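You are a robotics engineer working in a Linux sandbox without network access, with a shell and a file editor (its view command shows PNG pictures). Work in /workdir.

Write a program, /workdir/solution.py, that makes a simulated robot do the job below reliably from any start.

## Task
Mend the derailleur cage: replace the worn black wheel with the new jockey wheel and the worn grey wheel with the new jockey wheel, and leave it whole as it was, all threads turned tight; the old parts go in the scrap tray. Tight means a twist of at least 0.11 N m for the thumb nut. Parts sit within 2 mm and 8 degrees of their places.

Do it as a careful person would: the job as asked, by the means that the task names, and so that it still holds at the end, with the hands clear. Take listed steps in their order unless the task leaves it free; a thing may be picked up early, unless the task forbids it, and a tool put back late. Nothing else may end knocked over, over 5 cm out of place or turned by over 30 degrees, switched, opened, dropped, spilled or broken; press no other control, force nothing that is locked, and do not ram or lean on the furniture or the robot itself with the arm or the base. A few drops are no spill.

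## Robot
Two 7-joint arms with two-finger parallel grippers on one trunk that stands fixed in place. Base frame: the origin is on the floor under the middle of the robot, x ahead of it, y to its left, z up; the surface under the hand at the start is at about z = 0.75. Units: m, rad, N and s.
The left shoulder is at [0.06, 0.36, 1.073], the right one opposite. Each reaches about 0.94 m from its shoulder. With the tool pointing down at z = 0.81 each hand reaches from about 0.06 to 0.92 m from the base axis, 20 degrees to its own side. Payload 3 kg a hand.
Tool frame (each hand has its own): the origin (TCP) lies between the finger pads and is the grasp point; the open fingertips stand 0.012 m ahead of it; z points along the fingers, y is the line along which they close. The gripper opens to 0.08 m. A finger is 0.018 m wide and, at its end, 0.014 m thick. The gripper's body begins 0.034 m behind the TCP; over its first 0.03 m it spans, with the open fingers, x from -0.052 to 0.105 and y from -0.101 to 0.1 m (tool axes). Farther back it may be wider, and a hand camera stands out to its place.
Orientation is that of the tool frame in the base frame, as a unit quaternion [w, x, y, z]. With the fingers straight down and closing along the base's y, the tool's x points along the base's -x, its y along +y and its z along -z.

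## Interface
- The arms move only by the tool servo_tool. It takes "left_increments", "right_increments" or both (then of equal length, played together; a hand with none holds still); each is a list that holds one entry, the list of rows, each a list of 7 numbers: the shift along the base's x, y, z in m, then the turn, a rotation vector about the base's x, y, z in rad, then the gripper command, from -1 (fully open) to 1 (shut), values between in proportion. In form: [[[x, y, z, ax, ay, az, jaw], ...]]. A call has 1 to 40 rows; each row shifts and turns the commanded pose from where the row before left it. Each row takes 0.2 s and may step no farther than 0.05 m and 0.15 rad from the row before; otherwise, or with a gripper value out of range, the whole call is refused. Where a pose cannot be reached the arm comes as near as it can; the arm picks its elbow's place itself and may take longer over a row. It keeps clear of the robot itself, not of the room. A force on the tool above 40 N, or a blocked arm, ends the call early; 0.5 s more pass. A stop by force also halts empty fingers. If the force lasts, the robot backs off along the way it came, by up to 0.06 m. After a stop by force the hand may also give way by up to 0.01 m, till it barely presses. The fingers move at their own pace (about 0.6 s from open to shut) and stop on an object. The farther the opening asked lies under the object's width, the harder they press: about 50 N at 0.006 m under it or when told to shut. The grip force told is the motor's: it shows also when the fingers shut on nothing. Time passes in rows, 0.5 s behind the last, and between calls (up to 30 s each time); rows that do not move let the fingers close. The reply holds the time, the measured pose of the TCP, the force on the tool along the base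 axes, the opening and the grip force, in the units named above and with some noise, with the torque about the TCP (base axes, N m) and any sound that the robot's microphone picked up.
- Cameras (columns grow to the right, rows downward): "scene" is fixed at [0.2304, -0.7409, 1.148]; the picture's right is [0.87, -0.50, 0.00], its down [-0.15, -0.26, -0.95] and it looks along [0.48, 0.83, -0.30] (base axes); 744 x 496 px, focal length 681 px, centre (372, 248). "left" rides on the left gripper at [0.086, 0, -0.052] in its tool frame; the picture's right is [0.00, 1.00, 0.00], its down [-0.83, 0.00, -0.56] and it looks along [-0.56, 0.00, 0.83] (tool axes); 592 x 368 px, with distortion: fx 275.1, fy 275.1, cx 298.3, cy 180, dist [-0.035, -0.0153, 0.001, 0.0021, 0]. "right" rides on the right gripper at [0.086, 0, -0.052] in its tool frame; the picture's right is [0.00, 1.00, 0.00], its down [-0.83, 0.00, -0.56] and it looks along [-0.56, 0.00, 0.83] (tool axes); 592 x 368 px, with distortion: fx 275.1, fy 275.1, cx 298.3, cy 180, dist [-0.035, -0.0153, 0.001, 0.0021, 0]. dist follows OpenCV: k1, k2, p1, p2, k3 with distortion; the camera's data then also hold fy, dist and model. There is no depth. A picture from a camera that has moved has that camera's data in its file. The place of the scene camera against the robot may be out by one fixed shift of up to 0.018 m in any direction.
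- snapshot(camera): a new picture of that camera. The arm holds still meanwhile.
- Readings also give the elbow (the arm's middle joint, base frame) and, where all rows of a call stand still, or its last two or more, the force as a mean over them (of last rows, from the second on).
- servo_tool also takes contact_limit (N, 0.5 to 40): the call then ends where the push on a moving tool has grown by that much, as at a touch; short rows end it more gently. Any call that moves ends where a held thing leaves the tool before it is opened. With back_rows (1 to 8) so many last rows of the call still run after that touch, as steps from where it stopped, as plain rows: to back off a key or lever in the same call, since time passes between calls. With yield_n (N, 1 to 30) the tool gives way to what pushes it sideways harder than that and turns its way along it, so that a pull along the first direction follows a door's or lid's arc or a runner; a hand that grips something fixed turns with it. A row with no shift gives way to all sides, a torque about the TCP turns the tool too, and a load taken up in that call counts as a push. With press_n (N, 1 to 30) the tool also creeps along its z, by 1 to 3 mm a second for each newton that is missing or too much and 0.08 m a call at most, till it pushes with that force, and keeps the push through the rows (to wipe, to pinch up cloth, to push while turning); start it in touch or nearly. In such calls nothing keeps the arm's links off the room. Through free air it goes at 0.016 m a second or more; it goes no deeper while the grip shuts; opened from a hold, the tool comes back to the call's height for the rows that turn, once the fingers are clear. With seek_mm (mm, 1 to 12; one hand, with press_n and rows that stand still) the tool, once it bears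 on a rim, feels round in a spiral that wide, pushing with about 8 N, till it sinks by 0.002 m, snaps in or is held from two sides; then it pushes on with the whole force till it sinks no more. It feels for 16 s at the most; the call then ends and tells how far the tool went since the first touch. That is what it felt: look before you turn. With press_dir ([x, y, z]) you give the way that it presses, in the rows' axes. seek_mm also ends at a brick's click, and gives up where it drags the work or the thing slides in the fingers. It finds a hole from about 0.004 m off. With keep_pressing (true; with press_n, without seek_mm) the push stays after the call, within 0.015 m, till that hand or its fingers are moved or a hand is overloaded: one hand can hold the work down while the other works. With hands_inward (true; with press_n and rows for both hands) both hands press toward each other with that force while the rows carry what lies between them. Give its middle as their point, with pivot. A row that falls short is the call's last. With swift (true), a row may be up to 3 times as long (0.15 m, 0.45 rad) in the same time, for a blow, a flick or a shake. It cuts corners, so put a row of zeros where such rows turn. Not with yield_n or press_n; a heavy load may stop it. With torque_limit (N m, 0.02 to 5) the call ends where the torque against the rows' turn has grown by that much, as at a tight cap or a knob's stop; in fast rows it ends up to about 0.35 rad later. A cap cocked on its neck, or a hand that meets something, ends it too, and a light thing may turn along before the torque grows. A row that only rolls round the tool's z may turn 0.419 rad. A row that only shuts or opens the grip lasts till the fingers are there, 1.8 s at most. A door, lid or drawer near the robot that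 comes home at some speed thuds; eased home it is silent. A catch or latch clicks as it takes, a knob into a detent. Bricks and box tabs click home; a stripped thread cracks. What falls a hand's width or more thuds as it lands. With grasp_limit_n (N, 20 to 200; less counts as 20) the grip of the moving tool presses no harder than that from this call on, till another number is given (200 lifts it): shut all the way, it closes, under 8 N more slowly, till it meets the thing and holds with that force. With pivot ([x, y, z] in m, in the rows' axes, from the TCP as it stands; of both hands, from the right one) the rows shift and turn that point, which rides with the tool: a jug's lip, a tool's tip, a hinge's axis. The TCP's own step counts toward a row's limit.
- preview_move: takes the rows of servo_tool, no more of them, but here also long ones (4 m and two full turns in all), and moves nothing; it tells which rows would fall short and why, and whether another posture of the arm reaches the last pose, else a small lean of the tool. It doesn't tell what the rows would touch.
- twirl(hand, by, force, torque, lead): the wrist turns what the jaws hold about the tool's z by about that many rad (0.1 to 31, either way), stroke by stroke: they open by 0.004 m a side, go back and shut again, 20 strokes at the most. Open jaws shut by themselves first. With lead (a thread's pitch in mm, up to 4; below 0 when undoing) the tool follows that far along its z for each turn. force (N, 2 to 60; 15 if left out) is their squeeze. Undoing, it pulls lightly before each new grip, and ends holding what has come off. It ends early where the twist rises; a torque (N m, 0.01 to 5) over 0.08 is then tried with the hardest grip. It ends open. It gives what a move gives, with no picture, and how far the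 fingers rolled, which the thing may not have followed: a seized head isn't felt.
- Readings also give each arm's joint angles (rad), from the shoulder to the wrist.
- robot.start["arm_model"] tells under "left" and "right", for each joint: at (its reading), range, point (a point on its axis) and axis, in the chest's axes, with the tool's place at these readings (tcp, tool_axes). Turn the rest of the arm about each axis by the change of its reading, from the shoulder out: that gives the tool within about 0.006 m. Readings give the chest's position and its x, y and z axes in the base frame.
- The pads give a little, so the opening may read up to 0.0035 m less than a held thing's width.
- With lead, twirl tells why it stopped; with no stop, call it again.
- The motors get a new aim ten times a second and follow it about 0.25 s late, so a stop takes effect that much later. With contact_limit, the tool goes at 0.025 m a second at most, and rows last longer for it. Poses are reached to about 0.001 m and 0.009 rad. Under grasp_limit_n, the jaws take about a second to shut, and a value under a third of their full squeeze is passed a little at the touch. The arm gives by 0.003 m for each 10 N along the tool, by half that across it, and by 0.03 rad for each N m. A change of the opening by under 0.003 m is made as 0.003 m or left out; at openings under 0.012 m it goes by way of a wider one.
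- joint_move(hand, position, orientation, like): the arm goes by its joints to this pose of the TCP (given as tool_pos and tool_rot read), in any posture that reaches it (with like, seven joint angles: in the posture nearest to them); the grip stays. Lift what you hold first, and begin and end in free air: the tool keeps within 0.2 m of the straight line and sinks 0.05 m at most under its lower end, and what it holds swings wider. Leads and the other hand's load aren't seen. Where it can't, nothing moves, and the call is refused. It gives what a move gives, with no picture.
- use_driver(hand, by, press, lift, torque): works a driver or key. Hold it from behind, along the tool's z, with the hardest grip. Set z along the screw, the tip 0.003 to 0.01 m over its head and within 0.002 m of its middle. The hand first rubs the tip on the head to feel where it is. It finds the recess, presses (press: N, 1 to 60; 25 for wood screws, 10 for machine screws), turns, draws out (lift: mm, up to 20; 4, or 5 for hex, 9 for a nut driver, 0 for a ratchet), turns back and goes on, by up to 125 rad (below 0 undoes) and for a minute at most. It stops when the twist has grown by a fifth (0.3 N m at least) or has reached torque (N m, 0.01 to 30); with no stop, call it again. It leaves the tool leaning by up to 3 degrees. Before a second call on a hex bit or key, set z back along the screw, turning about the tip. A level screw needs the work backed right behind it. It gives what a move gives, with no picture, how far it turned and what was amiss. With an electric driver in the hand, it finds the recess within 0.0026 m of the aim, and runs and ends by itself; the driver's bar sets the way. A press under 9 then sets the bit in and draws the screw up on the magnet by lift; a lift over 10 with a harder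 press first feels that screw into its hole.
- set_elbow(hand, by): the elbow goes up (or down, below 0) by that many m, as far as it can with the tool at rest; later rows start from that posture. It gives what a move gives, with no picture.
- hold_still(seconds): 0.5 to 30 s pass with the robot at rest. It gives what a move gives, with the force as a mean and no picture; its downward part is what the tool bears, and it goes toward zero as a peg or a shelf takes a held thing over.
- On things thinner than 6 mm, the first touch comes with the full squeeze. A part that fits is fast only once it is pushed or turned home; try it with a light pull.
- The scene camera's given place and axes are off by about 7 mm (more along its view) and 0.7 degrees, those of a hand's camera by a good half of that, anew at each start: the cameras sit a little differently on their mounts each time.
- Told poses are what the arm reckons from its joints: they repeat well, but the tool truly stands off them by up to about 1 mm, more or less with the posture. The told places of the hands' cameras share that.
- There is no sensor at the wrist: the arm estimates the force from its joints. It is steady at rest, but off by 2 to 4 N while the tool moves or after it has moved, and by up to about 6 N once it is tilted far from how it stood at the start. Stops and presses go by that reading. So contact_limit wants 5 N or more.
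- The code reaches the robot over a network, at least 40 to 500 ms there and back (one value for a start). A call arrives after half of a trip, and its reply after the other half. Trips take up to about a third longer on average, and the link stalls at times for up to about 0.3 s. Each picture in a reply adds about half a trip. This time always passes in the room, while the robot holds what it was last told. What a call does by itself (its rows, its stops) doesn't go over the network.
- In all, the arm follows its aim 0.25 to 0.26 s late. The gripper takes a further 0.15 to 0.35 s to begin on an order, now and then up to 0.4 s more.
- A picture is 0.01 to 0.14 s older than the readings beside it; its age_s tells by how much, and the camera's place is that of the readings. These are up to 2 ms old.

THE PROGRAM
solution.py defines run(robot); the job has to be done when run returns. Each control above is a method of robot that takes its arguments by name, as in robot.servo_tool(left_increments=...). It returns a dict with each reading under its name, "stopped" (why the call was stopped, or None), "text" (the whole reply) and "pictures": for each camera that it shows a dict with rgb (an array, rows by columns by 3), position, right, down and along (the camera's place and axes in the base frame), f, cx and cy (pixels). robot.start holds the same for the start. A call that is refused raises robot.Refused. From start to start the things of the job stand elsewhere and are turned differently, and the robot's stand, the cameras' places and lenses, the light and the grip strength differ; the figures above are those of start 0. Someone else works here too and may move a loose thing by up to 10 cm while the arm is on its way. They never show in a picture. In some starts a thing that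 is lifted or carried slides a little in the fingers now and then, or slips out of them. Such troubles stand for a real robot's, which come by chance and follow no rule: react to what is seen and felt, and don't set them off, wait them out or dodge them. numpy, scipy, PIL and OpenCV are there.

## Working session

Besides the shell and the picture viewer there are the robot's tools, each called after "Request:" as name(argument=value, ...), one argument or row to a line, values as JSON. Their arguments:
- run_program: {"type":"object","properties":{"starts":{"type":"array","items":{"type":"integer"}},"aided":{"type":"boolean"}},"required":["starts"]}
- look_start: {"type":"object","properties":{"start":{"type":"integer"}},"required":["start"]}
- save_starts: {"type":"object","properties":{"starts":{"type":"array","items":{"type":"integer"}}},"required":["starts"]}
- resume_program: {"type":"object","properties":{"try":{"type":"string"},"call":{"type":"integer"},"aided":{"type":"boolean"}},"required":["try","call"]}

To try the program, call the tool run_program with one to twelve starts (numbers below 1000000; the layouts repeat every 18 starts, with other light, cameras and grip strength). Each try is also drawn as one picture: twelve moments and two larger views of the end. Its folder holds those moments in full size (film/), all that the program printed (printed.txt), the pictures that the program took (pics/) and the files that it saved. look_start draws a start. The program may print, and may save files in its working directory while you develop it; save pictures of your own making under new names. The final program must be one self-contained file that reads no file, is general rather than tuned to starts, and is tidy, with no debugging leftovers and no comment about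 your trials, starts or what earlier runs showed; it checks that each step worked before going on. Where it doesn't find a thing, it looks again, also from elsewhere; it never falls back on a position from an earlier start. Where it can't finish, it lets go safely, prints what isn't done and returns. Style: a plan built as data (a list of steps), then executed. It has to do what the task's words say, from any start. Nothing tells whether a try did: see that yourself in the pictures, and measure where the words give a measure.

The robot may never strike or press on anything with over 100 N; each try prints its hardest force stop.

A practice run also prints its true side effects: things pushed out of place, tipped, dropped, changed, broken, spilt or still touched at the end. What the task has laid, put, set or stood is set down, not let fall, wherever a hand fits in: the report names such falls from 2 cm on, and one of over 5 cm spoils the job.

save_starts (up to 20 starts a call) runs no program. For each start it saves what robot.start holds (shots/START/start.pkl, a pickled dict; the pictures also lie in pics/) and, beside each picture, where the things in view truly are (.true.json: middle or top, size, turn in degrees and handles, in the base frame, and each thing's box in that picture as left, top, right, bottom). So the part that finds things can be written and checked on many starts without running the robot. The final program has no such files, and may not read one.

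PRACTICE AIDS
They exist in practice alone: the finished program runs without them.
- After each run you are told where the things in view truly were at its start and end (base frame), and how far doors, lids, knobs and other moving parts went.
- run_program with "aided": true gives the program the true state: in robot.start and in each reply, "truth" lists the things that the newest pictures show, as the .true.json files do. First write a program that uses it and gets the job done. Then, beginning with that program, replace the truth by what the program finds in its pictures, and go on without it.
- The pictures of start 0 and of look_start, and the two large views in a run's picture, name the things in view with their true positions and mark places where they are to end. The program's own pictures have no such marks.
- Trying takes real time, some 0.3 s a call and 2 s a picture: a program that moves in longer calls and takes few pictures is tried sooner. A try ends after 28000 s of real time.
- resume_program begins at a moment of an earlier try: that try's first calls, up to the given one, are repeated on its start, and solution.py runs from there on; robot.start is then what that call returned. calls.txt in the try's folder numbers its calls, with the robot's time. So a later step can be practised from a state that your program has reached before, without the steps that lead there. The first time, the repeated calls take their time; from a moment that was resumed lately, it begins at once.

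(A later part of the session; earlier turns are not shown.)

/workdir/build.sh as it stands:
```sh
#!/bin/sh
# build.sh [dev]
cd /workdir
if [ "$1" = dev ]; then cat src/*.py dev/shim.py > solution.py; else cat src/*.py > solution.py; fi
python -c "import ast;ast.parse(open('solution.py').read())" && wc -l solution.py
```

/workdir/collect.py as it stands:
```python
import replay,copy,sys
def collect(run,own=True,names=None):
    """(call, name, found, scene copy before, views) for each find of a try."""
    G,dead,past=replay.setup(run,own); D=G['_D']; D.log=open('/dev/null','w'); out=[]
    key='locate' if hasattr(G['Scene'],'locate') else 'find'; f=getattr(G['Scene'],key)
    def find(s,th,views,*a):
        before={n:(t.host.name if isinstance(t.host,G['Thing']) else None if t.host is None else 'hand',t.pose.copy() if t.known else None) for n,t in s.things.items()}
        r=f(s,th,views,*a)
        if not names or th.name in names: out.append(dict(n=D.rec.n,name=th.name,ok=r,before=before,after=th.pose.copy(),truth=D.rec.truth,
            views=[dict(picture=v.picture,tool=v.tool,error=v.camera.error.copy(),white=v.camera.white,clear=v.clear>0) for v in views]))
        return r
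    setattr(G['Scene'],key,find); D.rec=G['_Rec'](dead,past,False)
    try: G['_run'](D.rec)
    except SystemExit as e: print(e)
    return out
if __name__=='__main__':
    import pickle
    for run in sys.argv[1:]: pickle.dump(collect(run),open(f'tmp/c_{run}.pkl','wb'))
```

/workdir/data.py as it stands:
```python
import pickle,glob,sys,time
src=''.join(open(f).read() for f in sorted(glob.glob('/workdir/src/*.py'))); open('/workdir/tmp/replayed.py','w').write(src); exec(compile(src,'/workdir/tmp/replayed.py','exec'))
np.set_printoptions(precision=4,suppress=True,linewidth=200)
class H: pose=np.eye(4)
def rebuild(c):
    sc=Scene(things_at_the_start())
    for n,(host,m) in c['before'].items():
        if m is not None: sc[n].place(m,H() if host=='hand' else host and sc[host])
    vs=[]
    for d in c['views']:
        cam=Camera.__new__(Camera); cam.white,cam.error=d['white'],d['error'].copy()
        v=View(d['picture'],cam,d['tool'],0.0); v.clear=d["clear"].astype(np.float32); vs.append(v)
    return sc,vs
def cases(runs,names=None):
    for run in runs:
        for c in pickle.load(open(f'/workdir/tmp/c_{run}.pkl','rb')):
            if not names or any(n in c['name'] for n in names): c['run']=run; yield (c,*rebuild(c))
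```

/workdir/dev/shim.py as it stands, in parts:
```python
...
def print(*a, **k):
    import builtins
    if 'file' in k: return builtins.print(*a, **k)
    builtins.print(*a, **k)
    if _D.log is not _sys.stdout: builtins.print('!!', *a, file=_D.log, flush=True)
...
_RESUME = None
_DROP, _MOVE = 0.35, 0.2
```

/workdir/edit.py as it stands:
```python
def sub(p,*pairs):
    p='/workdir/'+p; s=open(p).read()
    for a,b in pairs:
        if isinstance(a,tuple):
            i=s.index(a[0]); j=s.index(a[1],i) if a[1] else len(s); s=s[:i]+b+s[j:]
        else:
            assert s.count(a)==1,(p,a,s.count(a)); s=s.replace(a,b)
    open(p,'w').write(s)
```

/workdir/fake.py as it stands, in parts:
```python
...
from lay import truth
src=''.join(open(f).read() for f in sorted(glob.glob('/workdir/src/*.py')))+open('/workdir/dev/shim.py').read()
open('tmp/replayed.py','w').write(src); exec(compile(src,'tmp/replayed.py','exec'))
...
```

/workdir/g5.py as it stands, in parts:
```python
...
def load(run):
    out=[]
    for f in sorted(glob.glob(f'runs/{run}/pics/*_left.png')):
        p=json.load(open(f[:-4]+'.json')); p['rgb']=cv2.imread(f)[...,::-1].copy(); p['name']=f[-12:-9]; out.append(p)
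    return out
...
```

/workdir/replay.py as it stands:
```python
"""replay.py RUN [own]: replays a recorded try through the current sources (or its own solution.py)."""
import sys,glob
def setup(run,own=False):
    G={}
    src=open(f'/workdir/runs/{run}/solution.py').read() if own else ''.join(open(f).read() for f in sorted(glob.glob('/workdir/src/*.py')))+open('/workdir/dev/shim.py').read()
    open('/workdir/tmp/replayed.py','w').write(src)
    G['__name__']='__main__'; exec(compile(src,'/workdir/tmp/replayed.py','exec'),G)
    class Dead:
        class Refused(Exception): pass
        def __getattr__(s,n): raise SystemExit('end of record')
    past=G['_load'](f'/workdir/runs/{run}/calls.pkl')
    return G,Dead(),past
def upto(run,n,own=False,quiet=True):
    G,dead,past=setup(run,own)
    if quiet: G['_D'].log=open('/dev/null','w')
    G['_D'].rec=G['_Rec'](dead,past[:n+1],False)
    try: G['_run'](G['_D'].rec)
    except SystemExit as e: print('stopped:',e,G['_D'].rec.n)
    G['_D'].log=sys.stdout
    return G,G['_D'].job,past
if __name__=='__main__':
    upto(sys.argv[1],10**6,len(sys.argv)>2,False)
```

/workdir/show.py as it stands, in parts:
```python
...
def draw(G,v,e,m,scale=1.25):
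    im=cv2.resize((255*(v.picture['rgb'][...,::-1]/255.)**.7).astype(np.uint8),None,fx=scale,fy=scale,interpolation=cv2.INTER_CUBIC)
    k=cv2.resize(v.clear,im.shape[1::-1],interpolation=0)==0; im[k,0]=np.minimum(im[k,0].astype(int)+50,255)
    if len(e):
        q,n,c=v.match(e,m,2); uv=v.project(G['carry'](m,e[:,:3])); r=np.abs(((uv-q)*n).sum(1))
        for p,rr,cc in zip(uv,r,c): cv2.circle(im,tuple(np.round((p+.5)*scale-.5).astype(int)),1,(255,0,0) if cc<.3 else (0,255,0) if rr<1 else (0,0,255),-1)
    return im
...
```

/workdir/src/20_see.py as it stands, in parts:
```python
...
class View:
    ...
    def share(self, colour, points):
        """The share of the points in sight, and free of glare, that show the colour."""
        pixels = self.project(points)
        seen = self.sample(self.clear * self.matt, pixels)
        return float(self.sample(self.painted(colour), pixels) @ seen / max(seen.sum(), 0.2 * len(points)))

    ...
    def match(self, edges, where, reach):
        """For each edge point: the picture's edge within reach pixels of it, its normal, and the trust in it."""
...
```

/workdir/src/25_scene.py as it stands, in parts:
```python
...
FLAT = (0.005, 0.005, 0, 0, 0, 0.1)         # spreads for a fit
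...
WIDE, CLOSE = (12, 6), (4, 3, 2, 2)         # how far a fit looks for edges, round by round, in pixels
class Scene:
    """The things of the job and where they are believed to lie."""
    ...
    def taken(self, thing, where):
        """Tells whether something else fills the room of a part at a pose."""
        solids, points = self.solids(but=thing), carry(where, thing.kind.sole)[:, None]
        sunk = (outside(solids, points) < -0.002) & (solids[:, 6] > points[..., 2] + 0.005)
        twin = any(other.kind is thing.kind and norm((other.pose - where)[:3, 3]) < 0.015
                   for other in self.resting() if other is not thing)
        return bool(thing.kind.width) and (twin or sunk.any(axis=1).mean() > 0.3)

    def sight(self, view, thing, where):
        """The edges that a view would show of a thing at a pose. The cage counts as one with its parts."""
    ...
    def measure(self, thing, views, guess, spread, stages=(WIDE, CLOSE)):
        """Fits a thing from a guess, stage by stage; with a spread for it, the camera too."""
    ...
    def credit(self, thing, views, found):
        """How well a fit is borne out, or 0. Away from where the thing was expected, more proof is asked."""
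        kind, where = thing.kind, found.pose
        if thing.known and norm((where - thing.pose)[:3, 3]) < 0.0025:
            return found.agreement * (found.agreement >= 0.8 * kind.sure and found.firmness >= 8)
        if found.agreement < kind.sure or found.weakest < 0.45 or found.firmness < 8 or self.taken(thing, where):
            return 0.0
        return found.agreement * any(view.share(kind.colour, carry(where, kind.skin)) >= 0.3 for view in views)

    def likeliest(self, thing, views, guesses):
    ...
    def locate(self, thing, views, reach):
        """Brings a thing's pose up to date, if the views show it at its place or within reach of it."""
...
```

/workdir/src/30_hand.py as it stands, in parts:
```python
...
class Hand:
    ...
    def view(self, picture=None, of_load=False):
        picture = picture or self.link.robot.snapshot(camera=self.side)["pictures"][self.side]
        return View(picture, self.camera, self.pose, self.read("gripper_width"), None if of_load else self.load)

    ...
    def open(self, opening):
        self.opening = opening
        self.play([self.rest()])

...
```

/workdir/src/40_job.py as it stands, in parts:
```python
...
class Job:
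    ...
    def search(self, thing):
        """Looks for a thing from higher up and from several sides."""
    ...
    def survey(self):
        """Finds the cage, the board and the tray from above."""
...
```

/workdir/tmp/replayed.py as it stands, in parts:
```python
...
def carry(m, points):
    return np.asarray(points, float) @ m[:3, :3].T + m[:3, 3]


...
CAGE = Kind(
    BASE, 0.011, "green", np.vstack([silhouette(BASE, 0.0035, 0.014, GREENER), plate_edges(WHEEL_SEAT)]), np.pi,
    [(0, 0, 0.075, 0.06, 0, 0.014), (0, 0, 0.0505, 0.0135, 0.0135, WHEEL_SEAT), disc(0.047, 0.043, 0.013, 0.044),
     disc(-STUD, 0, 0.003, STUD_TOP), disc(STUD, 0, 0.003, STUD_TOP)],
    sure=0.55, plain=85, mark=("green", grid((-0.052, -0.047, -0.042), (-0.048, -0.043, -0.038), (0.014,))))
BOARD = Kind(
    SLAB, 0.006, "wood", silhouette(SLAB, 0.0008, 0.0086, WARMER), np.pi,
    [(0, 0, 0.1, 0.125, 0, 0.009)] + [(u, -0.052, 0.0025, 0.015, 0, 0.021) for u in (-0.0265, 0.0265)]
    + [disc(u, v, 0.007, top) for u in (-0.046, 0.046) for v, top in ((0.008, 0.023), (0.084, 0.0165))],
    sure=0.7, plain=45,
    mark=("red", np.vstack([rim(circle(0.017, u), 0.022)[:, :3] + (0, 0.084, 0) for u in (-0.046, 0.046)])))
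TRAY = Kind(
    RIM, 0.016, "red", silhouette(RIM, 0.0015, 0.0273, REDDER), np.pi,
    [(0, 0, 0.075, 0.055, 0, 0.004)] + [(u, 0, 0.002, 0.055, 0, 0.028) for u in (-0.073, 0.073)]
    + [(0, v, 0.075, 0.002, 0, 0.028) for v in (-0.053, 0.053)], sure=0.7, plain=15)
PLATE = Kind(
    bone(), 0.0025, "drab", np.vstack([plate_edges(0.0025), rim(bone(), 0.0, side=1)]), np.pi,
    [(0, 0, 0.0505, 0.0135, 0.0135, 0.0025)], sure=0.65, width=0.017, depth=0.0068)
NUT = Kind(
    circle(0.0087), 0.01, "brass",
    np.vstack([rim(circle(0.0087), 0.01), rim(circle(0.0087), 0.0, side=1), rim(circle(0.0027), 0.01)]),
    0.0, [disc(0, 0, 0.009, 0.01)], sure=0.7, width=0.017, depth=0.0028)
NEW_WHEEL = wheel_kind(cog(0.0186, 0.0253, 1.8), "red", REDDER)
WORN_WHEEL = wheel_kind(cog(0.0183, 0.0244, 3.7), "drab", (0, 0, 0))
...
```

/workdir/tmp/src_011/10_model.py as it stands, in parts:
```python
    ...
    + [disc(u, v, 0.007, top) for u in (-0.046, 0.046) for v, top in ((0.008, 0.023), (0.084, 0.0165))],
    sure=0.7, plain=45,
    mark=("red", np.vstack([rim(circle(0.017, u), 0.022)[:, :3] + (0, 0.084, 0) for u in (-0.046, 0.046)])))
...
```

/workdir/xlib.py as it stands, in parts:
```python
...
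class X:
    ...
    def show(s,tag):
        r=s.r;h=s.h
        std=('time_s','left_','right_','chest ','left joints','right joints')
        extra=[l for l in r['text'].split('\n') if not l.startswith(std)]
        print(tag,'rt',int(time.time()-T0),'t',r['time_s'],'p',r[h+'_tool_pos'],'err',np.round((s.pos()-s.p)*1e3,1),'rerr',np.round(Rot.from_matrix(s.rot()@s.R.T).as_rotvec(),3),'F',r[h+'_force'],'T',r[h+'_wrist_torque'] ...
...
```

```bash
cd /workdir && nproc; df -h . | tail -1; (for r in 39 41 44 48 50 46; do python collect.py 011_start$r > /dev/null 2>&1 & done; wait); ls -la tmp/c_011*
```

```text
2
/dev/vda        252G  3.4G   78G   5% /
Still running in the background as job /tmp/bash_jobs.1000/1ffe0b2cb98c (pid 2748).
```

```bash
cd /workdir && cat > t21.py <<'E'
"""re-locates the collected cases that went beyond the believed place; old versus new result"""
from data import *
NAMES={CAGE:['rear derailleur'],BOARD:['jockey wheel board'],TRAY:['scrap tray'],NUT:['thumb nut'],PLATE:['cage plate'],NEW_WHEEL:['new jockey wheel'],WORN_WHEEL:['worn black wheel','worn grey wheel']}
HALF={NUT:.005,PLATE:.00125,NEW_WHEEL:.0047,WORN_WHEEL:.0047}
fits=[]; cr=Scene.credit
def credit(s,t,v,F): r=cr(s,t,v,F); fits.append((round(r,2),round(F.agreement,2),round(F.weakest,2))); return r
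Scene.credit=credit
def err(c,th,m):
    ts=[t for t in c['truth'] or [] if t['name'] in NAMES[th.kind] and 'centre' in t and ('worn' not in th.name or t['name']==th.name)]
    if not ts: return None
    p=carry(m,(0,0,HALF.get(th.kind,0))); return np.round(min((p-t['centre'] for t in ts),key=norm)*1e3*(1,1,th.kind in HALF),1)
for c,sc,vs in cases(sys.argv[1:]):
    th=sc[c['name']]; fits.clear()
    if c['ok'] and norm((c['after']-th.pose)[:3,3])<.0025: continue
    if 'grey' in th.name and c['n']>262 and c['run'][-2:] in('44','50'): continue
    t=time.process_time(); ok=sc.locate(th,vs,0.18)
    print(c['run'][-2:],c['n'],th.name,'old',c['ok'] and err(c,th,c['after']),'new',ok and err(c,th,th.pose),*map(float,max(fits)),f'{time.process_time()-t:.0f}s',flush=True)
E
(OMP_NUM_THREADS=1 python t21.py 011_start39 011_start44 011_start41 > tmp/a.txt 2>&1 & OMP_NUM_THREADS=1 python t21.py 011_start48 011_start50 011_start46 > tmp/b.txt 2>&1; wait); cat tmp/a.txt tmp/b.txt
```

```text
39 9 cage old [ 1.5 -1.4 -0. ] new [ 1.5 -1.4 -0. ] 0.71 0.71 0.71 0s
39 53 first nut old [ 0.2 -0.5 -2.2] new [-0.7 -0.   0. ] 0.96 0.96 0.95 0s
39 57 first nut old False new False 0.0 1.0 1.0 20s
39 69 board old [-0.4  0.9 -0. ] new [-0.4  0.9 -0. ] 0.92 0.92 0.84 0s
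39 111 board old [ 0.  0. -0.] new [ 0.  0. -0.] 1.0 1.0 1.0 1s
39 131 cage old [-0.1  0.1 -0. ] new [-0.1  0.1 -0. ] 0.84 0.84 0.79 1s
39 170 tray old [ 0.3  0.  -0. ] new [ 0.3  0.  -0. ] 1.0 1.0 0.99 0s
39 182 worn black wheel old [ 0.3 -0.3  0.7] new [ 0.3 -0.3  0.7] 0.83 0.83 0.8 0s
39 197 first new wheel old [-0.6  0.2  0.7] new [-0.6  0.2  0.7] 0.99 0.99 0.99 0s
39 238 worn grey wheel old [-50.6 -90.9  22.5] new [-1.   0.9  0.7] 0.79 0.79 0.79 23s
39 242 worn grey wheel old [-1.2  1.2  0.7] new [-1.2  1.2  0.7] 0.77 0.77 0.74 27s
39 265 worn grey wheel old [0.4 0.5 0.7] new [0.4 0.5 0.7] 0.87 0.87 0.84 0s
39 280 second new wheel old [ 0.2  0.5 -1.4] new [-1.   0.3  0.7] 0.99 0.99 0.98 10s
39 352 first nut old [-1.3 -0.2  0. ] new [-1.3 -0.2  0. ] 1.0 1.0 1.0 11s
39 417 board old [-0.4  0.6 -0. ] new [-0.4  0.6 -0. ] 0.98 0.98 0.98 1s
44 129 cage old [-0.6  0.2 -0. ] new [-0.6  0.2 -0. ] 0.87 0.87 0.86 1s
44 141 tray old [ 0.1  0.6 -0. ] new [ 0.1  0.6 -0. ] 0.98 0.98 0.96 0s
44 153 worn black wheel old [-0.9  0.   0.7] new [-0.9  0.   0.7] 0.91 0.91 0.89 0s
44 169 first new wheel old [-0.2  0.1 -1.5] new [-0.2  0.1 -1.5] 0.96 0.96 0.94 12s
44 232 worn grey wheel old [ 47.1  96.  -24.1] new [ 47.1  96.  -24.1] 0.66 0.66 0.66 24s
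44 236 worn grey wheel old False new False 0.0 0.52 0.41 25s
44 240 worn grey wheel old False new False 0.0 0.81 0.77 26s
44 244 worn grey wheel old False new False 0.0 0.83 0.83 26s
44 248 worn grey wheel old False new False 0.0 0.7 0.54 24s
44 252 worn grey wheel old [-107.6 -101.7  -15.7] new [ 18.3   6.7 -12.7] 0.65 0.65 0.64 26s
44 256 worn grey wheel old False new False 0.0 0.57 0.27 26s
44 260 worn grey wheel old [ 10.8   7.5 -21.9] new [ 10.8   7.5 -21.9] 0.66 0.66 0.6 27s
44 465 cage old [-0.6  0.7 -0. ] new [-0.6  0.7 -0. ] 0.55 0.55 0.5 1s
44 488 board old [-26.4  24.6  -0. ] new [-26.4  24.6  -0. ] 0.73 0.73 0.71 1s
44 488 plate old [-0.1  0.3  0.2] new [-0.1  0.3  0.2] 0.92 0.92 0.9 17s
44 518 board old [-0.9  0.7 -0. ] new [-0.9  0.7 -0. ] 1.0 1.0 1.0 1s
44 518 first nut old [-0.3  0.4  0. ] new [-0.3  0.4  0. ] 1.0 1.0 1.0 17s
44 587 second nut old [-0.8  0.6  0. ] new [-0.8  0.6  0. ] 0.96 0.96 0.95 16s
41 9 cage old [-2.3  0.4 -0. ] new [-2.3  0.4 -0. ] 0.91 0.91 0.91 0s
41 53 first nut old [ 0.3 -0.6 -1.8] new [ 0.3 -0.6 -1.8] 0.87 0.87 0.83 9s
41 66 board old [ 0.7 -0.3 -0. ] new [ 0.7 -0.3 -0. ] 0.94 0.94 0.87 0s
41 77 board old [ 0.9  0.  -0. ] new [ 0.9  0.  -0. ] 0.95 0.95 0.91 0s
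41 77 first nut old [-0.2  0.2  0. ] new [-0.2  0.2  0. ] 1.0 1.0 1.0 14s
41 112 second nut old [-3.  -9.1 15.6] new [-3.  -9.1 15.6] 1.0 1.0 1.0 10s
41 116 second nut old [-0.8  0.   0. ] new [-0.8  0.   0. ] 1.0 1.0 1.0 13s
41 155 plate old [-0.8 -0.9  0.2] new [-0.8 -0.9  0.2] 0.99 0.99 0.98 19s
48 54 first nut old [-0.4  0.9 -1.6] new [-0.4  0.9 -1.6] 0.85 0.85 0.73 15s
48 58 first nut old [-1.2  0.2  4.4] new [-1.2  0.2  4.4] 0.75 0.75 0.68 0s
48 67 first nut old [-0.9  1.1 -1.4] new [-0.9  1.1 -1.4] 0.8 0.8 0.62 0s
48 71 first nut old [ 0.2 -0.3  0.7] new [ 0.2 -0.3  0.7] 0.77 0.77 0.75 0s
48 80 first nut old [-0.2  0.9 -2.5] new [-0.2  0.9 -2.5] 0.74 0.74 0.63 0s
48 140 first nut old [1.  0.6 2. ] new [1.  0.6 2. ] 0.7 0.7 0.69 0s
48 149 first nut old [-0.6  0.9 -1.2] new [-0.6  0.9 -1.2] 0.78 0.78 0.69 0s
48 154 first nut old [ 0.1 -1.   0.8] new [ 0.1 -1.   0.8] 0.91 0.91 0.86 0s
48 159 first nut old [0.9 2.  6.4] new [0.9 2.  6.4] 0.73 0.73 0.69 14s
48 168 first nut old [-0.8  1.7 -1.9] new [-0.8  1.7 -1.9] 0.71 0.71 0.52 0s
48 172 first nut old [0.5 1.7 3.2] new [0.5 1.7 3.2] 0.86 0.86 0.8 0s
48 181 board old [ 0.5  1.8 -0. ] new [ 0.5  1.8 -0. ] 0.88 0.88 0.85 0s
48 193 first nut old [0.9 0.1 0. ] new [0.9 0.1 0. ] 1.0 1.0 1.0 15s
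48 252 board old [ 1.6  3.1 -0. ] new [ 1.6  3.1 -0. ] 0.99 0.99 0.99 1s
48 257 board old [ 0.  -0.5 -0. ] new [ 0.  -0.5 -0. ] 1.0 1.0 1.0 0s
48 306 tray old [ 0.4 -0.7 -0. ] new [ 0.4 -0.7 -0. ] 0.85 0.85 0.8 0s
48 318 worn black wheel old [-1.2  0.6  0.7] new [-1.2  0.6  0.7] 0.87 0.87 0.83 0s
48 322 board old False new False 0.0 0.06 0.05 0s
48 322 first new wheel old False new [ 0.  -1.1  0.2] 0.88 0.88 0.82 14s
48 326 board old False new False 0.0 0.1 0.0 0s
48 326 first new wheel old False new [-0.4 -0.5  0.2] 0.98 0.98 0.97 14s
48 330 board old [-0.4 -2.8 -0. ] new [-0.4 -2.8 -0. ] 0.98 0.98 0.96 1s
48 334 first new wheel old [-1.   1.2  2.5] new [0.2 0.3 0.2] 0.84 0.84 0.81 0s
48 385 worn grey wheel old [ 0.1 -0.1  0.7] new [ 0.1 -0.1  0.7] 0.88 0.88 0.88 0s
48 389 board old False new False 0.0 0.33 0.32 0s
48 389 second new wheel old False new [0.2 0.4 0.2] 0.88 0.88 0.84 13s
48 393 board old False new False 0.0 0.52 0.46 1s
48 393 second new wheel old False new [-0.2  0.9  0.2] 0.96 0.96 0.96 12s
48 397 board old [ 1.8 -2.4 -0. ] new [ 1.8 -2.4 -0. ] 1.0 1.0 1.0 1s
48 527 second nut old [ 53.1 -13.2 -52.1] new [ 53.1 -13.2 -52.1] 0.85 0.85 0.85 13s
48 531 second nut old False new False 0.0 0.96 0.96 8s
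48 535 second nut old [ 0.5 -3.  -1.4] new [ 0.5 -3.  -1.4] 0.84 0.84 0.74 13s
48 539 second nut old [0.4 0.2 1.3] new [0.4 0.2 1.3] 0.86 0.86 0.76 0s
48 548 board old [ 3.7  2.4 -0. ] new [ 3.7  2.4 -0. ] 0.75 0.75 0.74 0s
48 558 board old [-2.6  1.8 -0. ] new [-2.6  1.8 -0. ] 0.98 0.98 0.95 0s
48 558 second nut old [-0.8  0.7 -0. ] new [-0.8  0.7 -0. ] 0.88 0.88 0.88 15s
50 56 first nut old [-2.1 -0.9  0. ] new [-2.1 -0.9  0. ] 0.97 0.97 0.96 13s
50 110 board old [-1.  -0.4 -0. ] new [-1.  -0.4 -0. ] 1.0 1.0 1.0 1s
50 165 tray old [-0.1  0.3 -0. ] new [-0.1  0.3 -0. ] 0.96 0.96 0.95 0s
50 177 worn black wheel old [-0.4  0.2  0.7] new [-0.4  0.2  0.7] 0.85 0.85 0.84 0s
50 181 board old False new False 0.0 0.42 0.4 1s
50 181 first new wheel old False new [-0.1  0.7  0.2] 0.83 0.83 0.81 13s
50 185 board old False new False 0.0 0.59 0.5 1s
50 185 first new wheel old False new [-1.   0.4  0.2] 0.99 0.99 0.99 14s
50 189 board old [-0.7  2.2 -0. ] new [-0.7  2.2 -0. ] 1.0 1.0 1.0 1s
50 231 worn grey wheel old False new [-0.6  0.3  0.7] 0.72 0.72 0.71 23s
50 235 worn grey wheel old False new [0.1 0.7 0.7] 0.7 0.7 0.63 25s
50 239 worn grey wheel old False new [115.4 148.2  25.1] 0.66 0.66 0.66 25s
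50 243 worn grey wheel old False new [-1.1  0.3  0.7] 0.74 0.74 0.73 22s
50 249 worn grey wheel old [121.3 136.4  15.5] new [-0.4  0.3  0.7] 0.72 0.72 0.7 24s
50 253 worn grey wheel old False new False 0.0 0.4 0.25 24s
50 257 worn grey wheel old False new [-1.9  0.7  0.7] 0.79 0.79 0.73 27s
50 261 worn grey wheel old False new [-1.3  1.9  0.7] 0.71 0.71 0.69 25s
46 9 cage old [-0.3 -0.6 -0. ] new [-0.3 -0.6 -0. ] 0.86 0.86 0.86 1s
46 53 board old [ 0.2 -1.1 -0. ] new [ 0.2 -1.1 -0. ] 1.0 1.0 1.0 1s
46 102 second nut old [-0.3 -1.5 -2. ] new [-0.3 -1.5 -2. ] 1.0 1.0 1.0 12s
46 109 second nut old [-0.9  0.5  0.8] new [-0.9  0.5  0.8] 1.0 1.0 1.0 0s
46 132 cage old [-0.5  1.  -0. ] new [-0.5  1.  -0. ] 0.87 0.87 0.86 1s
46 168 tray old [-0.5 -0.1 -0. ] new [-0.5 -0.1 -0. ] 0.88 0.88 0.85 0s
46 180 worn black wheel old [-1.7 -0.2  0.7] new [-1.7 -0.2  0.7] 0.89 0.89 0.88 0s
46 222 worn grey wheel old [1.1 0.4 0.5] new [1.1 0.4 0.5] 0.76 0.76 0.75 24s
46 246 worn grey wheel old [0.  1.2 0.7] new [0.  1.2 0.7] 0.86 0.86 0.85 0s
46 250 board old False new False 0.0 0.0 0.0 0s
46 250 second new wheel old False new [-1.1  0.9  0.2] 0.81 0.81 0.79 14s
46 254 board old False new False 0.0 0.57 0.5 1s
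46 254 second new wheel old False new [-1.5  0.5  0.2] 0.98 0.98 0.98 13s
46 258 board old [-0.7 -0.7 -0. ] new [-0.7 -0.7 -0. ] 0.99 0.99 0.99 1s
46 300 plate old [-0.3  0.2  0.2] new [-0.3  0.2  0.2] 1.0 1.0 1.0 20s
46 368 cage old False new False 0.0 0.44 0.35 1s
46 372 cage old [ 1.3 -0.7 -0. ] new [ 1.3 -0.7 -0. ] 0.66 0.66 0.65 1s
46 391 first nut old [-1.   0.4  1.2] new [-1.   0.4  1.2] 0.96 0.96 0.95 0s
46 457 first nut old [-1.2 -0.   1.2] new [-1.2 -0.   1.2] 0.96 0.96 0.94 0s
```

```bash
cd /workdir && cat > t22.py <<'E'
from data import *
import show
ims=[]
for c,sc,vs in cases([sys.argv[1]]):
    if f"{c['n']}{c['name'][0]}" in sys.argv[2:]:
        th=sc[c['name']]; F=sc.measure(th,vs,c['after'],FLAT,(CLOSE,)); print(c['n'],th.name,F[2:],[v.share(th.kind.colour,carry(F.pose,th.kind.skin)) for v in vs])
        ims.append(np.hstack([show.draw(globals(),v,sc.sight(v,th,c['after']),c['after']) for v in vs]))
cv2.imwrite('tmp/v.png',np.vstack(ims))
E
python t22.py 011_start44 488b 232w
```

```text
232 worn grey wheel (0.7777777777777778, 9.648666097740547, np.float64(0.7777777777777778)) [0.20859083533287048, 0.36894020438194275]
488 board (0.7313432835820896, 67.52645830753019, np.float64(0.71)) [0.7532153129577637, 0.7623293995857239]
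```

View /workdir/tmp/v.png

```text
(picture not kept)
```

```bash
cd /workdir; python - <<'E'
import re,glob,collections,numpy as np
S=collections.defaultdict(list)
for f in glob.glob('runs/01[012]*/log.txt')+glob.glob('runs/009*/log.txt'):
    for l in open(f):
        m=re.match(r' (find|discover) (.*?):',l)
        if m and 'FAILED' not in l:
            fs=[(float(a),float(b)) for a,b in re.findall(r'\*([0-9.]+)/([0-9]+)',l)]
            e=re.search(r'ERR\[(.*?)\]',l)
            if fs and e and max(abs(float(x)) for x in e[1].split())<(12 if m[1]=='discover' else 3): S[m[1],m[2].split()[-1]].append(max(fs))
for k,v in sorted(S.items()):
    v=np.array(v); print(k,len(v),np.percentile(v[:,0],[0,2,10,50]).round(2),np.percentile(v[:,1],[0,2,10,50]).round())
E
ls t*.py; grep -l discover t*.py; ls shots | wc -l
```

```text
('discover', 'cage') 27 [0.72 0.73 0.75 0.8 ] [  8.  10. 133. 189.]
('discover', 'tray') 26 [0.98 0.98 1.   1.  ] [ 9. 18. 28. 36.]
('find', 'board') 296 [0.76 0.89 0.97 1.  ] [ 27.  56.  72. 100.]
('find', 'cage') 459 [0.47 0.66 0.79 0.85] [ 99. 144. 231. 366.]
('find', 'nut') 308 [0.7  0.78 0.87 0.95] [41. 55. 65. 74.]
('find', 'plate') 155 [0.77 0.84 0.87 0.95] [66. 77. 84. 93.]
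('find', 'tray') 88 [0.85 0.87 0.9  0.98] [74. 82. 90. 99.]
('find', 'wheel') 210 [0.67 0.71 0.76 0.85] [118. 133. 144. 165.]
t1.py
t10.py
t11.py
t12.py
t13.py
t14.py
t15.py
t16.py
t17.py
t18.py
t19.py
t2.py
t20.py
t21.py
t22.py
t3.py
t4.py
t5.py
t6.py
t7.py
t8.py
t9.py
18
```

```bash
cd /workdir && python - <<'E'
from edit import sub
sub('src/25_scene.py',
 ('''        if found.agreement < kind.sure or found.weakest < 0.45 or found.firmness < 8 or self.taken(thing, where):
            return 0.0
        return found.agreement * any(view.share(kind.colour, carry(where, kind.skin)) >= 0.3 for view in views)
''','''        if found.agreement < kind.sure or found.weakest < 0.45 or found.firmness < 12 * len(views):
            return 0.0
        coloured = any(view.share(kind.colour, carry(where, kind.skin)) >= 0.3 for view in views)
        return found.agreement * (coloured and not self.taken(thing, where))
'''))
E
cat > t23.py <<'E'
import replay,glob,pickle,numpy as np,os
G=None
for d in sorted(glob.glob('runs/0*/calls.pkl')):
    past=[]
    with open(d,'rb') as f:
        try:
            for i in range(9): past.append(pickle.load(f))
        except Exception: continue
    if not isinstance(past[0],tuple): continue
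    if G is None: G,dead,_=replay.setup('011_start51')
    D=G['_D']; D.log=open('/dev/null','w'); D.rec=G['_Rec'](dead,past,False)
    out={}; cr=G['Scene'].credit
    def credit(s,t,v,F):
        r=cr(s,t,v,F); out.setdefault(t.name,[]).append((round(F.agreement*F.firmness),round(F.agreement,2),bool(r))); return r
    G['Scene'].credit=credit
    try: job=G['Job'](D.rec); D.job=job; job.survey()
    except SystemExit as e: print(e)
    except Exception as e: print('err',e)
    G['Scene'].credit=cr
    print(d[5:17],{k:[x[:2] for x in sorted(v)[::-1] if x[2]] for k,v in out.items()})
E
python t23.py
```

```text
008_start0/c {'cage': [(175, 0.86), (171, 0.89), (166, 0.82), (166, 0.73), (123, 0.78)], 'board': [(96, 1.0), (90, 1.0), (42, 1.0)], 'tray': [(36, 1.0), (27, 1.0)]}
008_start2/c {'cage': [(174, 0.75), (156, 0.78), (150, 0.81), (141, 0.81), (134, 0.8), (45, 0.55), (18, 0.67), (12, 0.84)], 'board': [(75, 0.99), (50, 1.0), (47, 1.0)], 'tray': [(44, 1.0), (28, 1.0), (26, 0.97), (25, 0.97)]}
008_start7/c {'cage': [(229, 0.88), (221, 0.91), (213, 0.93), (124, 0.85)], 'board': [(100, 1.0), (80, 1.0), (69, 1.0), (50, 1.0)], 'tray': [(27, 1.0), (26, 0.98), (25, 0.97)]}
008_start9/c {'cage': [(177, 0.78), (156, 0.77), (150, 0.74), (14, 0.64)], 'board': [(100, 1.0), (100, 1.0), (75, 1.0), (61, 1.0)], 'tray': [(36, 1.0), (25, 0.97)]}
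009_start1/c {'cage': [(220, 0.89), (183, 0.77), (79, 0.58), (63, 0.72), (29, 0.59), (28, 0.8), (13, 1.0)], 'board': [(100, 1.0), (100, 1.0), (28, 1.0), (14, 1.0)], 'tray': [(37, 1.0), (36, 1.0), (26, 0.98), (26, 0.98), (26, 0.98), (18, 0.78)]}
009_start11/ {'cage': [(219, 0.86), (213, 0.92), (209, 0.88), (195, 0.88), (192, 0.84)], 'board': [(88, 1.0), (86, 1.0), (72, 1.0), (50, 1.0)], 'tray': [(39, 1.0), (26, 0.98), (26, 0.98), (18, 0.81)]}
009_start13/ {'cage': [(134, 0.75), (126, 0.7), (125, 0.78), (22, 0.77)], 'board': [(100, 1.0), (100, 1.0), (69, 1.0)], 'tray': [(37, 1.0), (37, 1.0), (25, 0.97), (10, 0.74)]}
009_start15/ {'cage': [(192, 0.83), (176, 0.83), (171, 0.83), (171, 0.78), (141, 0.8), (21, 0.74)], 'board': [(100, 1.0), (80, 1.0), (50, 1.0)], 'tray': [(37, 1.0), (36, 1.0), (27, 1.0), (26, 0.98), (20, 0.86)]}
009_start16/ {'cage': [(183, 0.8), (180, 0.79), (142, 0.76), (131, 0.77), (125, 0.8)], 'board': [(94, 1.0), (84, 1.0), (74, 1.0), (69, 1.0)], 'tray': [(36, 1.0), (29, 1.0), (26, 0.98)]}
009_start2/c {'cage': [(180, 0.76), (156, 0.78), (142, 0.8), (141, 0.81), (135, 0.8), (18, 0.56), (12, 0.84)], 'board': [(75, 0.99), (50, 1.0), (46, 1.0)], 'tray': [(44, 1.0), (28, 1.0), (27, 0.98), (25, 0.97)]}
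009_start5/c {'cage': [(223, 0.89), (165, 0.84), (144, 0.77), (101, 0.57), (90, 0.72), (81, 0.78)], 'board': [(92, 1.0), (84, 1.0), (52, 1.0)], 'tray': [(37, 1.0), (36, 1.0), (26, 0.98), (16, 0.78)]}
009_start7/c {'cage': [(222, 0.91), (213, 0.93), (213, 0.85), (136, 0.88)], 'board': [(100, 1.0), (80, 1.0), (68, 1.0), (50, 1.0)], 'tray': [(27, 1.0), (26, 0.98), (25, 0.97)]}
010_start13/ {'cage': [(135, 0.71), (125, 0.78), (123, 0.73), (22, 0.77)], 'board': [(100, 1.0), (100, 1.0), (71, 1.0)], 'tray': [(37, 1.0), (37, 1.0), (25, 0.97), (12, 0.85)]}
010_start21/ {'cage': [(154, 0.82), (145, 0.78), (140, 0.76), (123, 0.81), (118, 0.78)], 'board': [(100, 1.0), (100, 1.0), (83, 1.0), (33, 1.0)], 'tray': [(37, 1.0), (36, 1.0), (27, 1.0), (26, 1.0)]}
010_start22/ {'cage': [(183, 0.84), (173, 0.79), (162, 0.77), (161, 0.8), (155, 0.8), (33, 0.56)], 'board': [(100, 1.0), (100, 1.0), (92, 1.0)], 'tray': [(37, 1.0), (26, 0.98), (26, 0.98), (25, 0.95)]}
010_start24/ {'cage': [(217, 0.87), (196, 0.88), (190, 0.82), (189, 0.94), (91, 0.59), (90, 0.86), (82, 0.69), (27, 1.0)], 'board': [(80, 1.0), (67, 1.0)], 'tray': [(36, 1.0), (26, 0.98), (26, 0.98), (26, 0.98), (26, 0.98), (25, 0.97), (22, 0.87)]}
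010_start26/ {'cage': [(175, 0.78), (160, 0.78), (149, 0.82), (144, 0.77), (142, 0.77)], 'board': [(90, 1.0), (90, 1.0), (65, 1.0)], 'tray': [(38, 1.0), (37, 1.0), (25, 0.97)]}
010_start28/ {'cage': [(171, 0.79), (169, 0.8), (168, 0.76), (161, 0.79), (136, 0.74), (108, 0.66), (18, 0.56)], 'board': [(98, 1.0), (95, 1.0), (88, 1.0), (49, 1.0)], 'tray': [(52, 0.98), (36, 1.0), (27, 1.0), (24, 1.0), (23, 1.0), (21, 1.0), (13, 0.76)]}
010_start30/ {'cage': [(189, 0.84), (177, 0.81), (152, 0.82), (145, 0.82), (133, 0.77), (85, 0.56), (69, 0.6)], 'board': [(88, 1.0), (88, 1.0), (85, 1.0), (53, 1.0)], 'tray': [(37, 1.0), (36, 1.0), (25, 0.97)]}
010_start32/ {'cage': [(163, 0.78), (155, 0.81), (146, 0.75), (145, 0.79), (130, 0.75)], 'board': [(100, 1.0), (100, 1.0), (100, 1.0)], 'tray': [(37, 1.0), (36, 1.0), (29, 1.0), (25, 0.97), (20, 1.0), (18, 1.0)]}
010_start35/ {'cage': [(230, 0.94), (224, 0.9), (220, 0.88), (216, 0.91)], 'board': [(100, 1.0), (100, 1.0), (89, 1.0)], 'tray': [(28, 1.0), (26, 0.98), (18, 0.81)]}
011_start37/ {'cage': [(199, 0.83), (139, 0.67), (87, 0.82), (19, 0.96), (16, 0.85)], 'board': [(100, 1.0), (87, 1.0), (25, 1.0), (14, 1.0)], 'tray': [(36, 1.0), (28, 1.0)]}
011_start39/ {'cage': [(165, 0.79), (155, 0.82), (152, 0.84), (148, 0.78), (142, 0.78), (88, 0.58)], 'board': [(100, 1.0), (100, 1.0), (100, 1.0), (32, 1.0)], 'tray': [(37, 1.0), (36, 1.0), (27, 1.0)]}
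011_start41/ {'cage': [(178, 0.85), (170, 0.81), (149, 0.78), (93, 0.74), (79, 0.82)], 'board': [(90, 1.0), (84, 1.0)], 'tray': [(37, 1.0), (36, 1.0), (26, 0.98), (26, 0.98), (23, 1.0)]}
011_start44/ {'cage': [(174, 0.77), (160, 0.82), (159, 0.82), (156, 0.84), (137, 0.77)], 'board': [(94, 1.0), (90, 1.0), (63, 1.0), (34, 1.0)], 'tray': [(37, 1.0), (37, 1.0), (26, 0.98)]}
011_start46/ {'cage': [(172, 0.79), (165, 0.8), (164, 0.81), (147, 0.77), (142, 0.79), (25, 0.88), (23, 0.79)], 'board': [(100, 1.0), (98, 1.0), (98, 1.0)], 'tray': [(36, 1.0), (36, 1.0), (27, 1.0), (26, 1.0), (26, 0.98), (24, 1.0), (17, 0.8)]}
011_start48/ {'cage': [(154, 0.75), (137, 0.78), (114, 0.71), (111, 0.73), (111, 0.7)], 'board': [(92, 1.0), (88, 1.0), (84, 1.0)], 'tray': [(36, 1.0), (36, 1.0), (27, 1.0)]}
011_start50/ {'cage': [(153, 0.74), (139, 0.79), (132, 0.74), (129, 0.76), (125, 0.74)], 'board': [(100, 1.0), (63, 1.0), (13, 0.71)], 'tray': [(38, 1.0), (36, 1.0), (26, 0.98), (25, 0.97), (18, 0.83)]}
011_start51/ {'cage': [(174, 0.78), (147, 0.81), (136, 0.69), (122, 0.72), (100, 0.69)], 'board': [(100, 1.0), (63, 1.0), (50, 1.0)], 'tray': [(36, 1.0), (28, 1.0), (26, 0.98), (25, 0.97), (18, 0.84), (17, 0.98)]}
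012_start46/ {'cage': [(172, 0.79), (165, 0.8), (164, 0.81), (147, 0.77), (142, 0.79), (25, 0.88), (23, 0.79)], 'board': [(100, 1.0), (98, 1.0), (98, 1.0)], 'tray': [(36, 1.0), (36, 1.0), (27, 1.0), (26, 1.0), (26, 0.98), (24, 1.0), (17, 0.8)]}
```

```bash
cd /workdir && python - <<'E'
from edit import sub
sub('src/10_model.py',('    sure=0.7, plain=45,','    sure=0.8, plain=45,'))
sub('dev/shim.py',('_DROP, _MOVE = 0.35, 0.2','_DROP, _MOVE = 0.25, 0.25'))
E
./build.sh dev; rm -f tmp/c_011*; rm -rf runs/008* runs/009*/pics; python fake.py 0 2>&1 | tail -3
```

```text
1365 solution.py
    Scene.measure=lambda s,t,v,g,*a:Fit(g,np.zeros(6),1,100)
                                    ~~~^^^^^^^^^^^^^^^^^^^^^
TypeError: Fit.__new__() missing 1 required positional argument: 'weakest'
```

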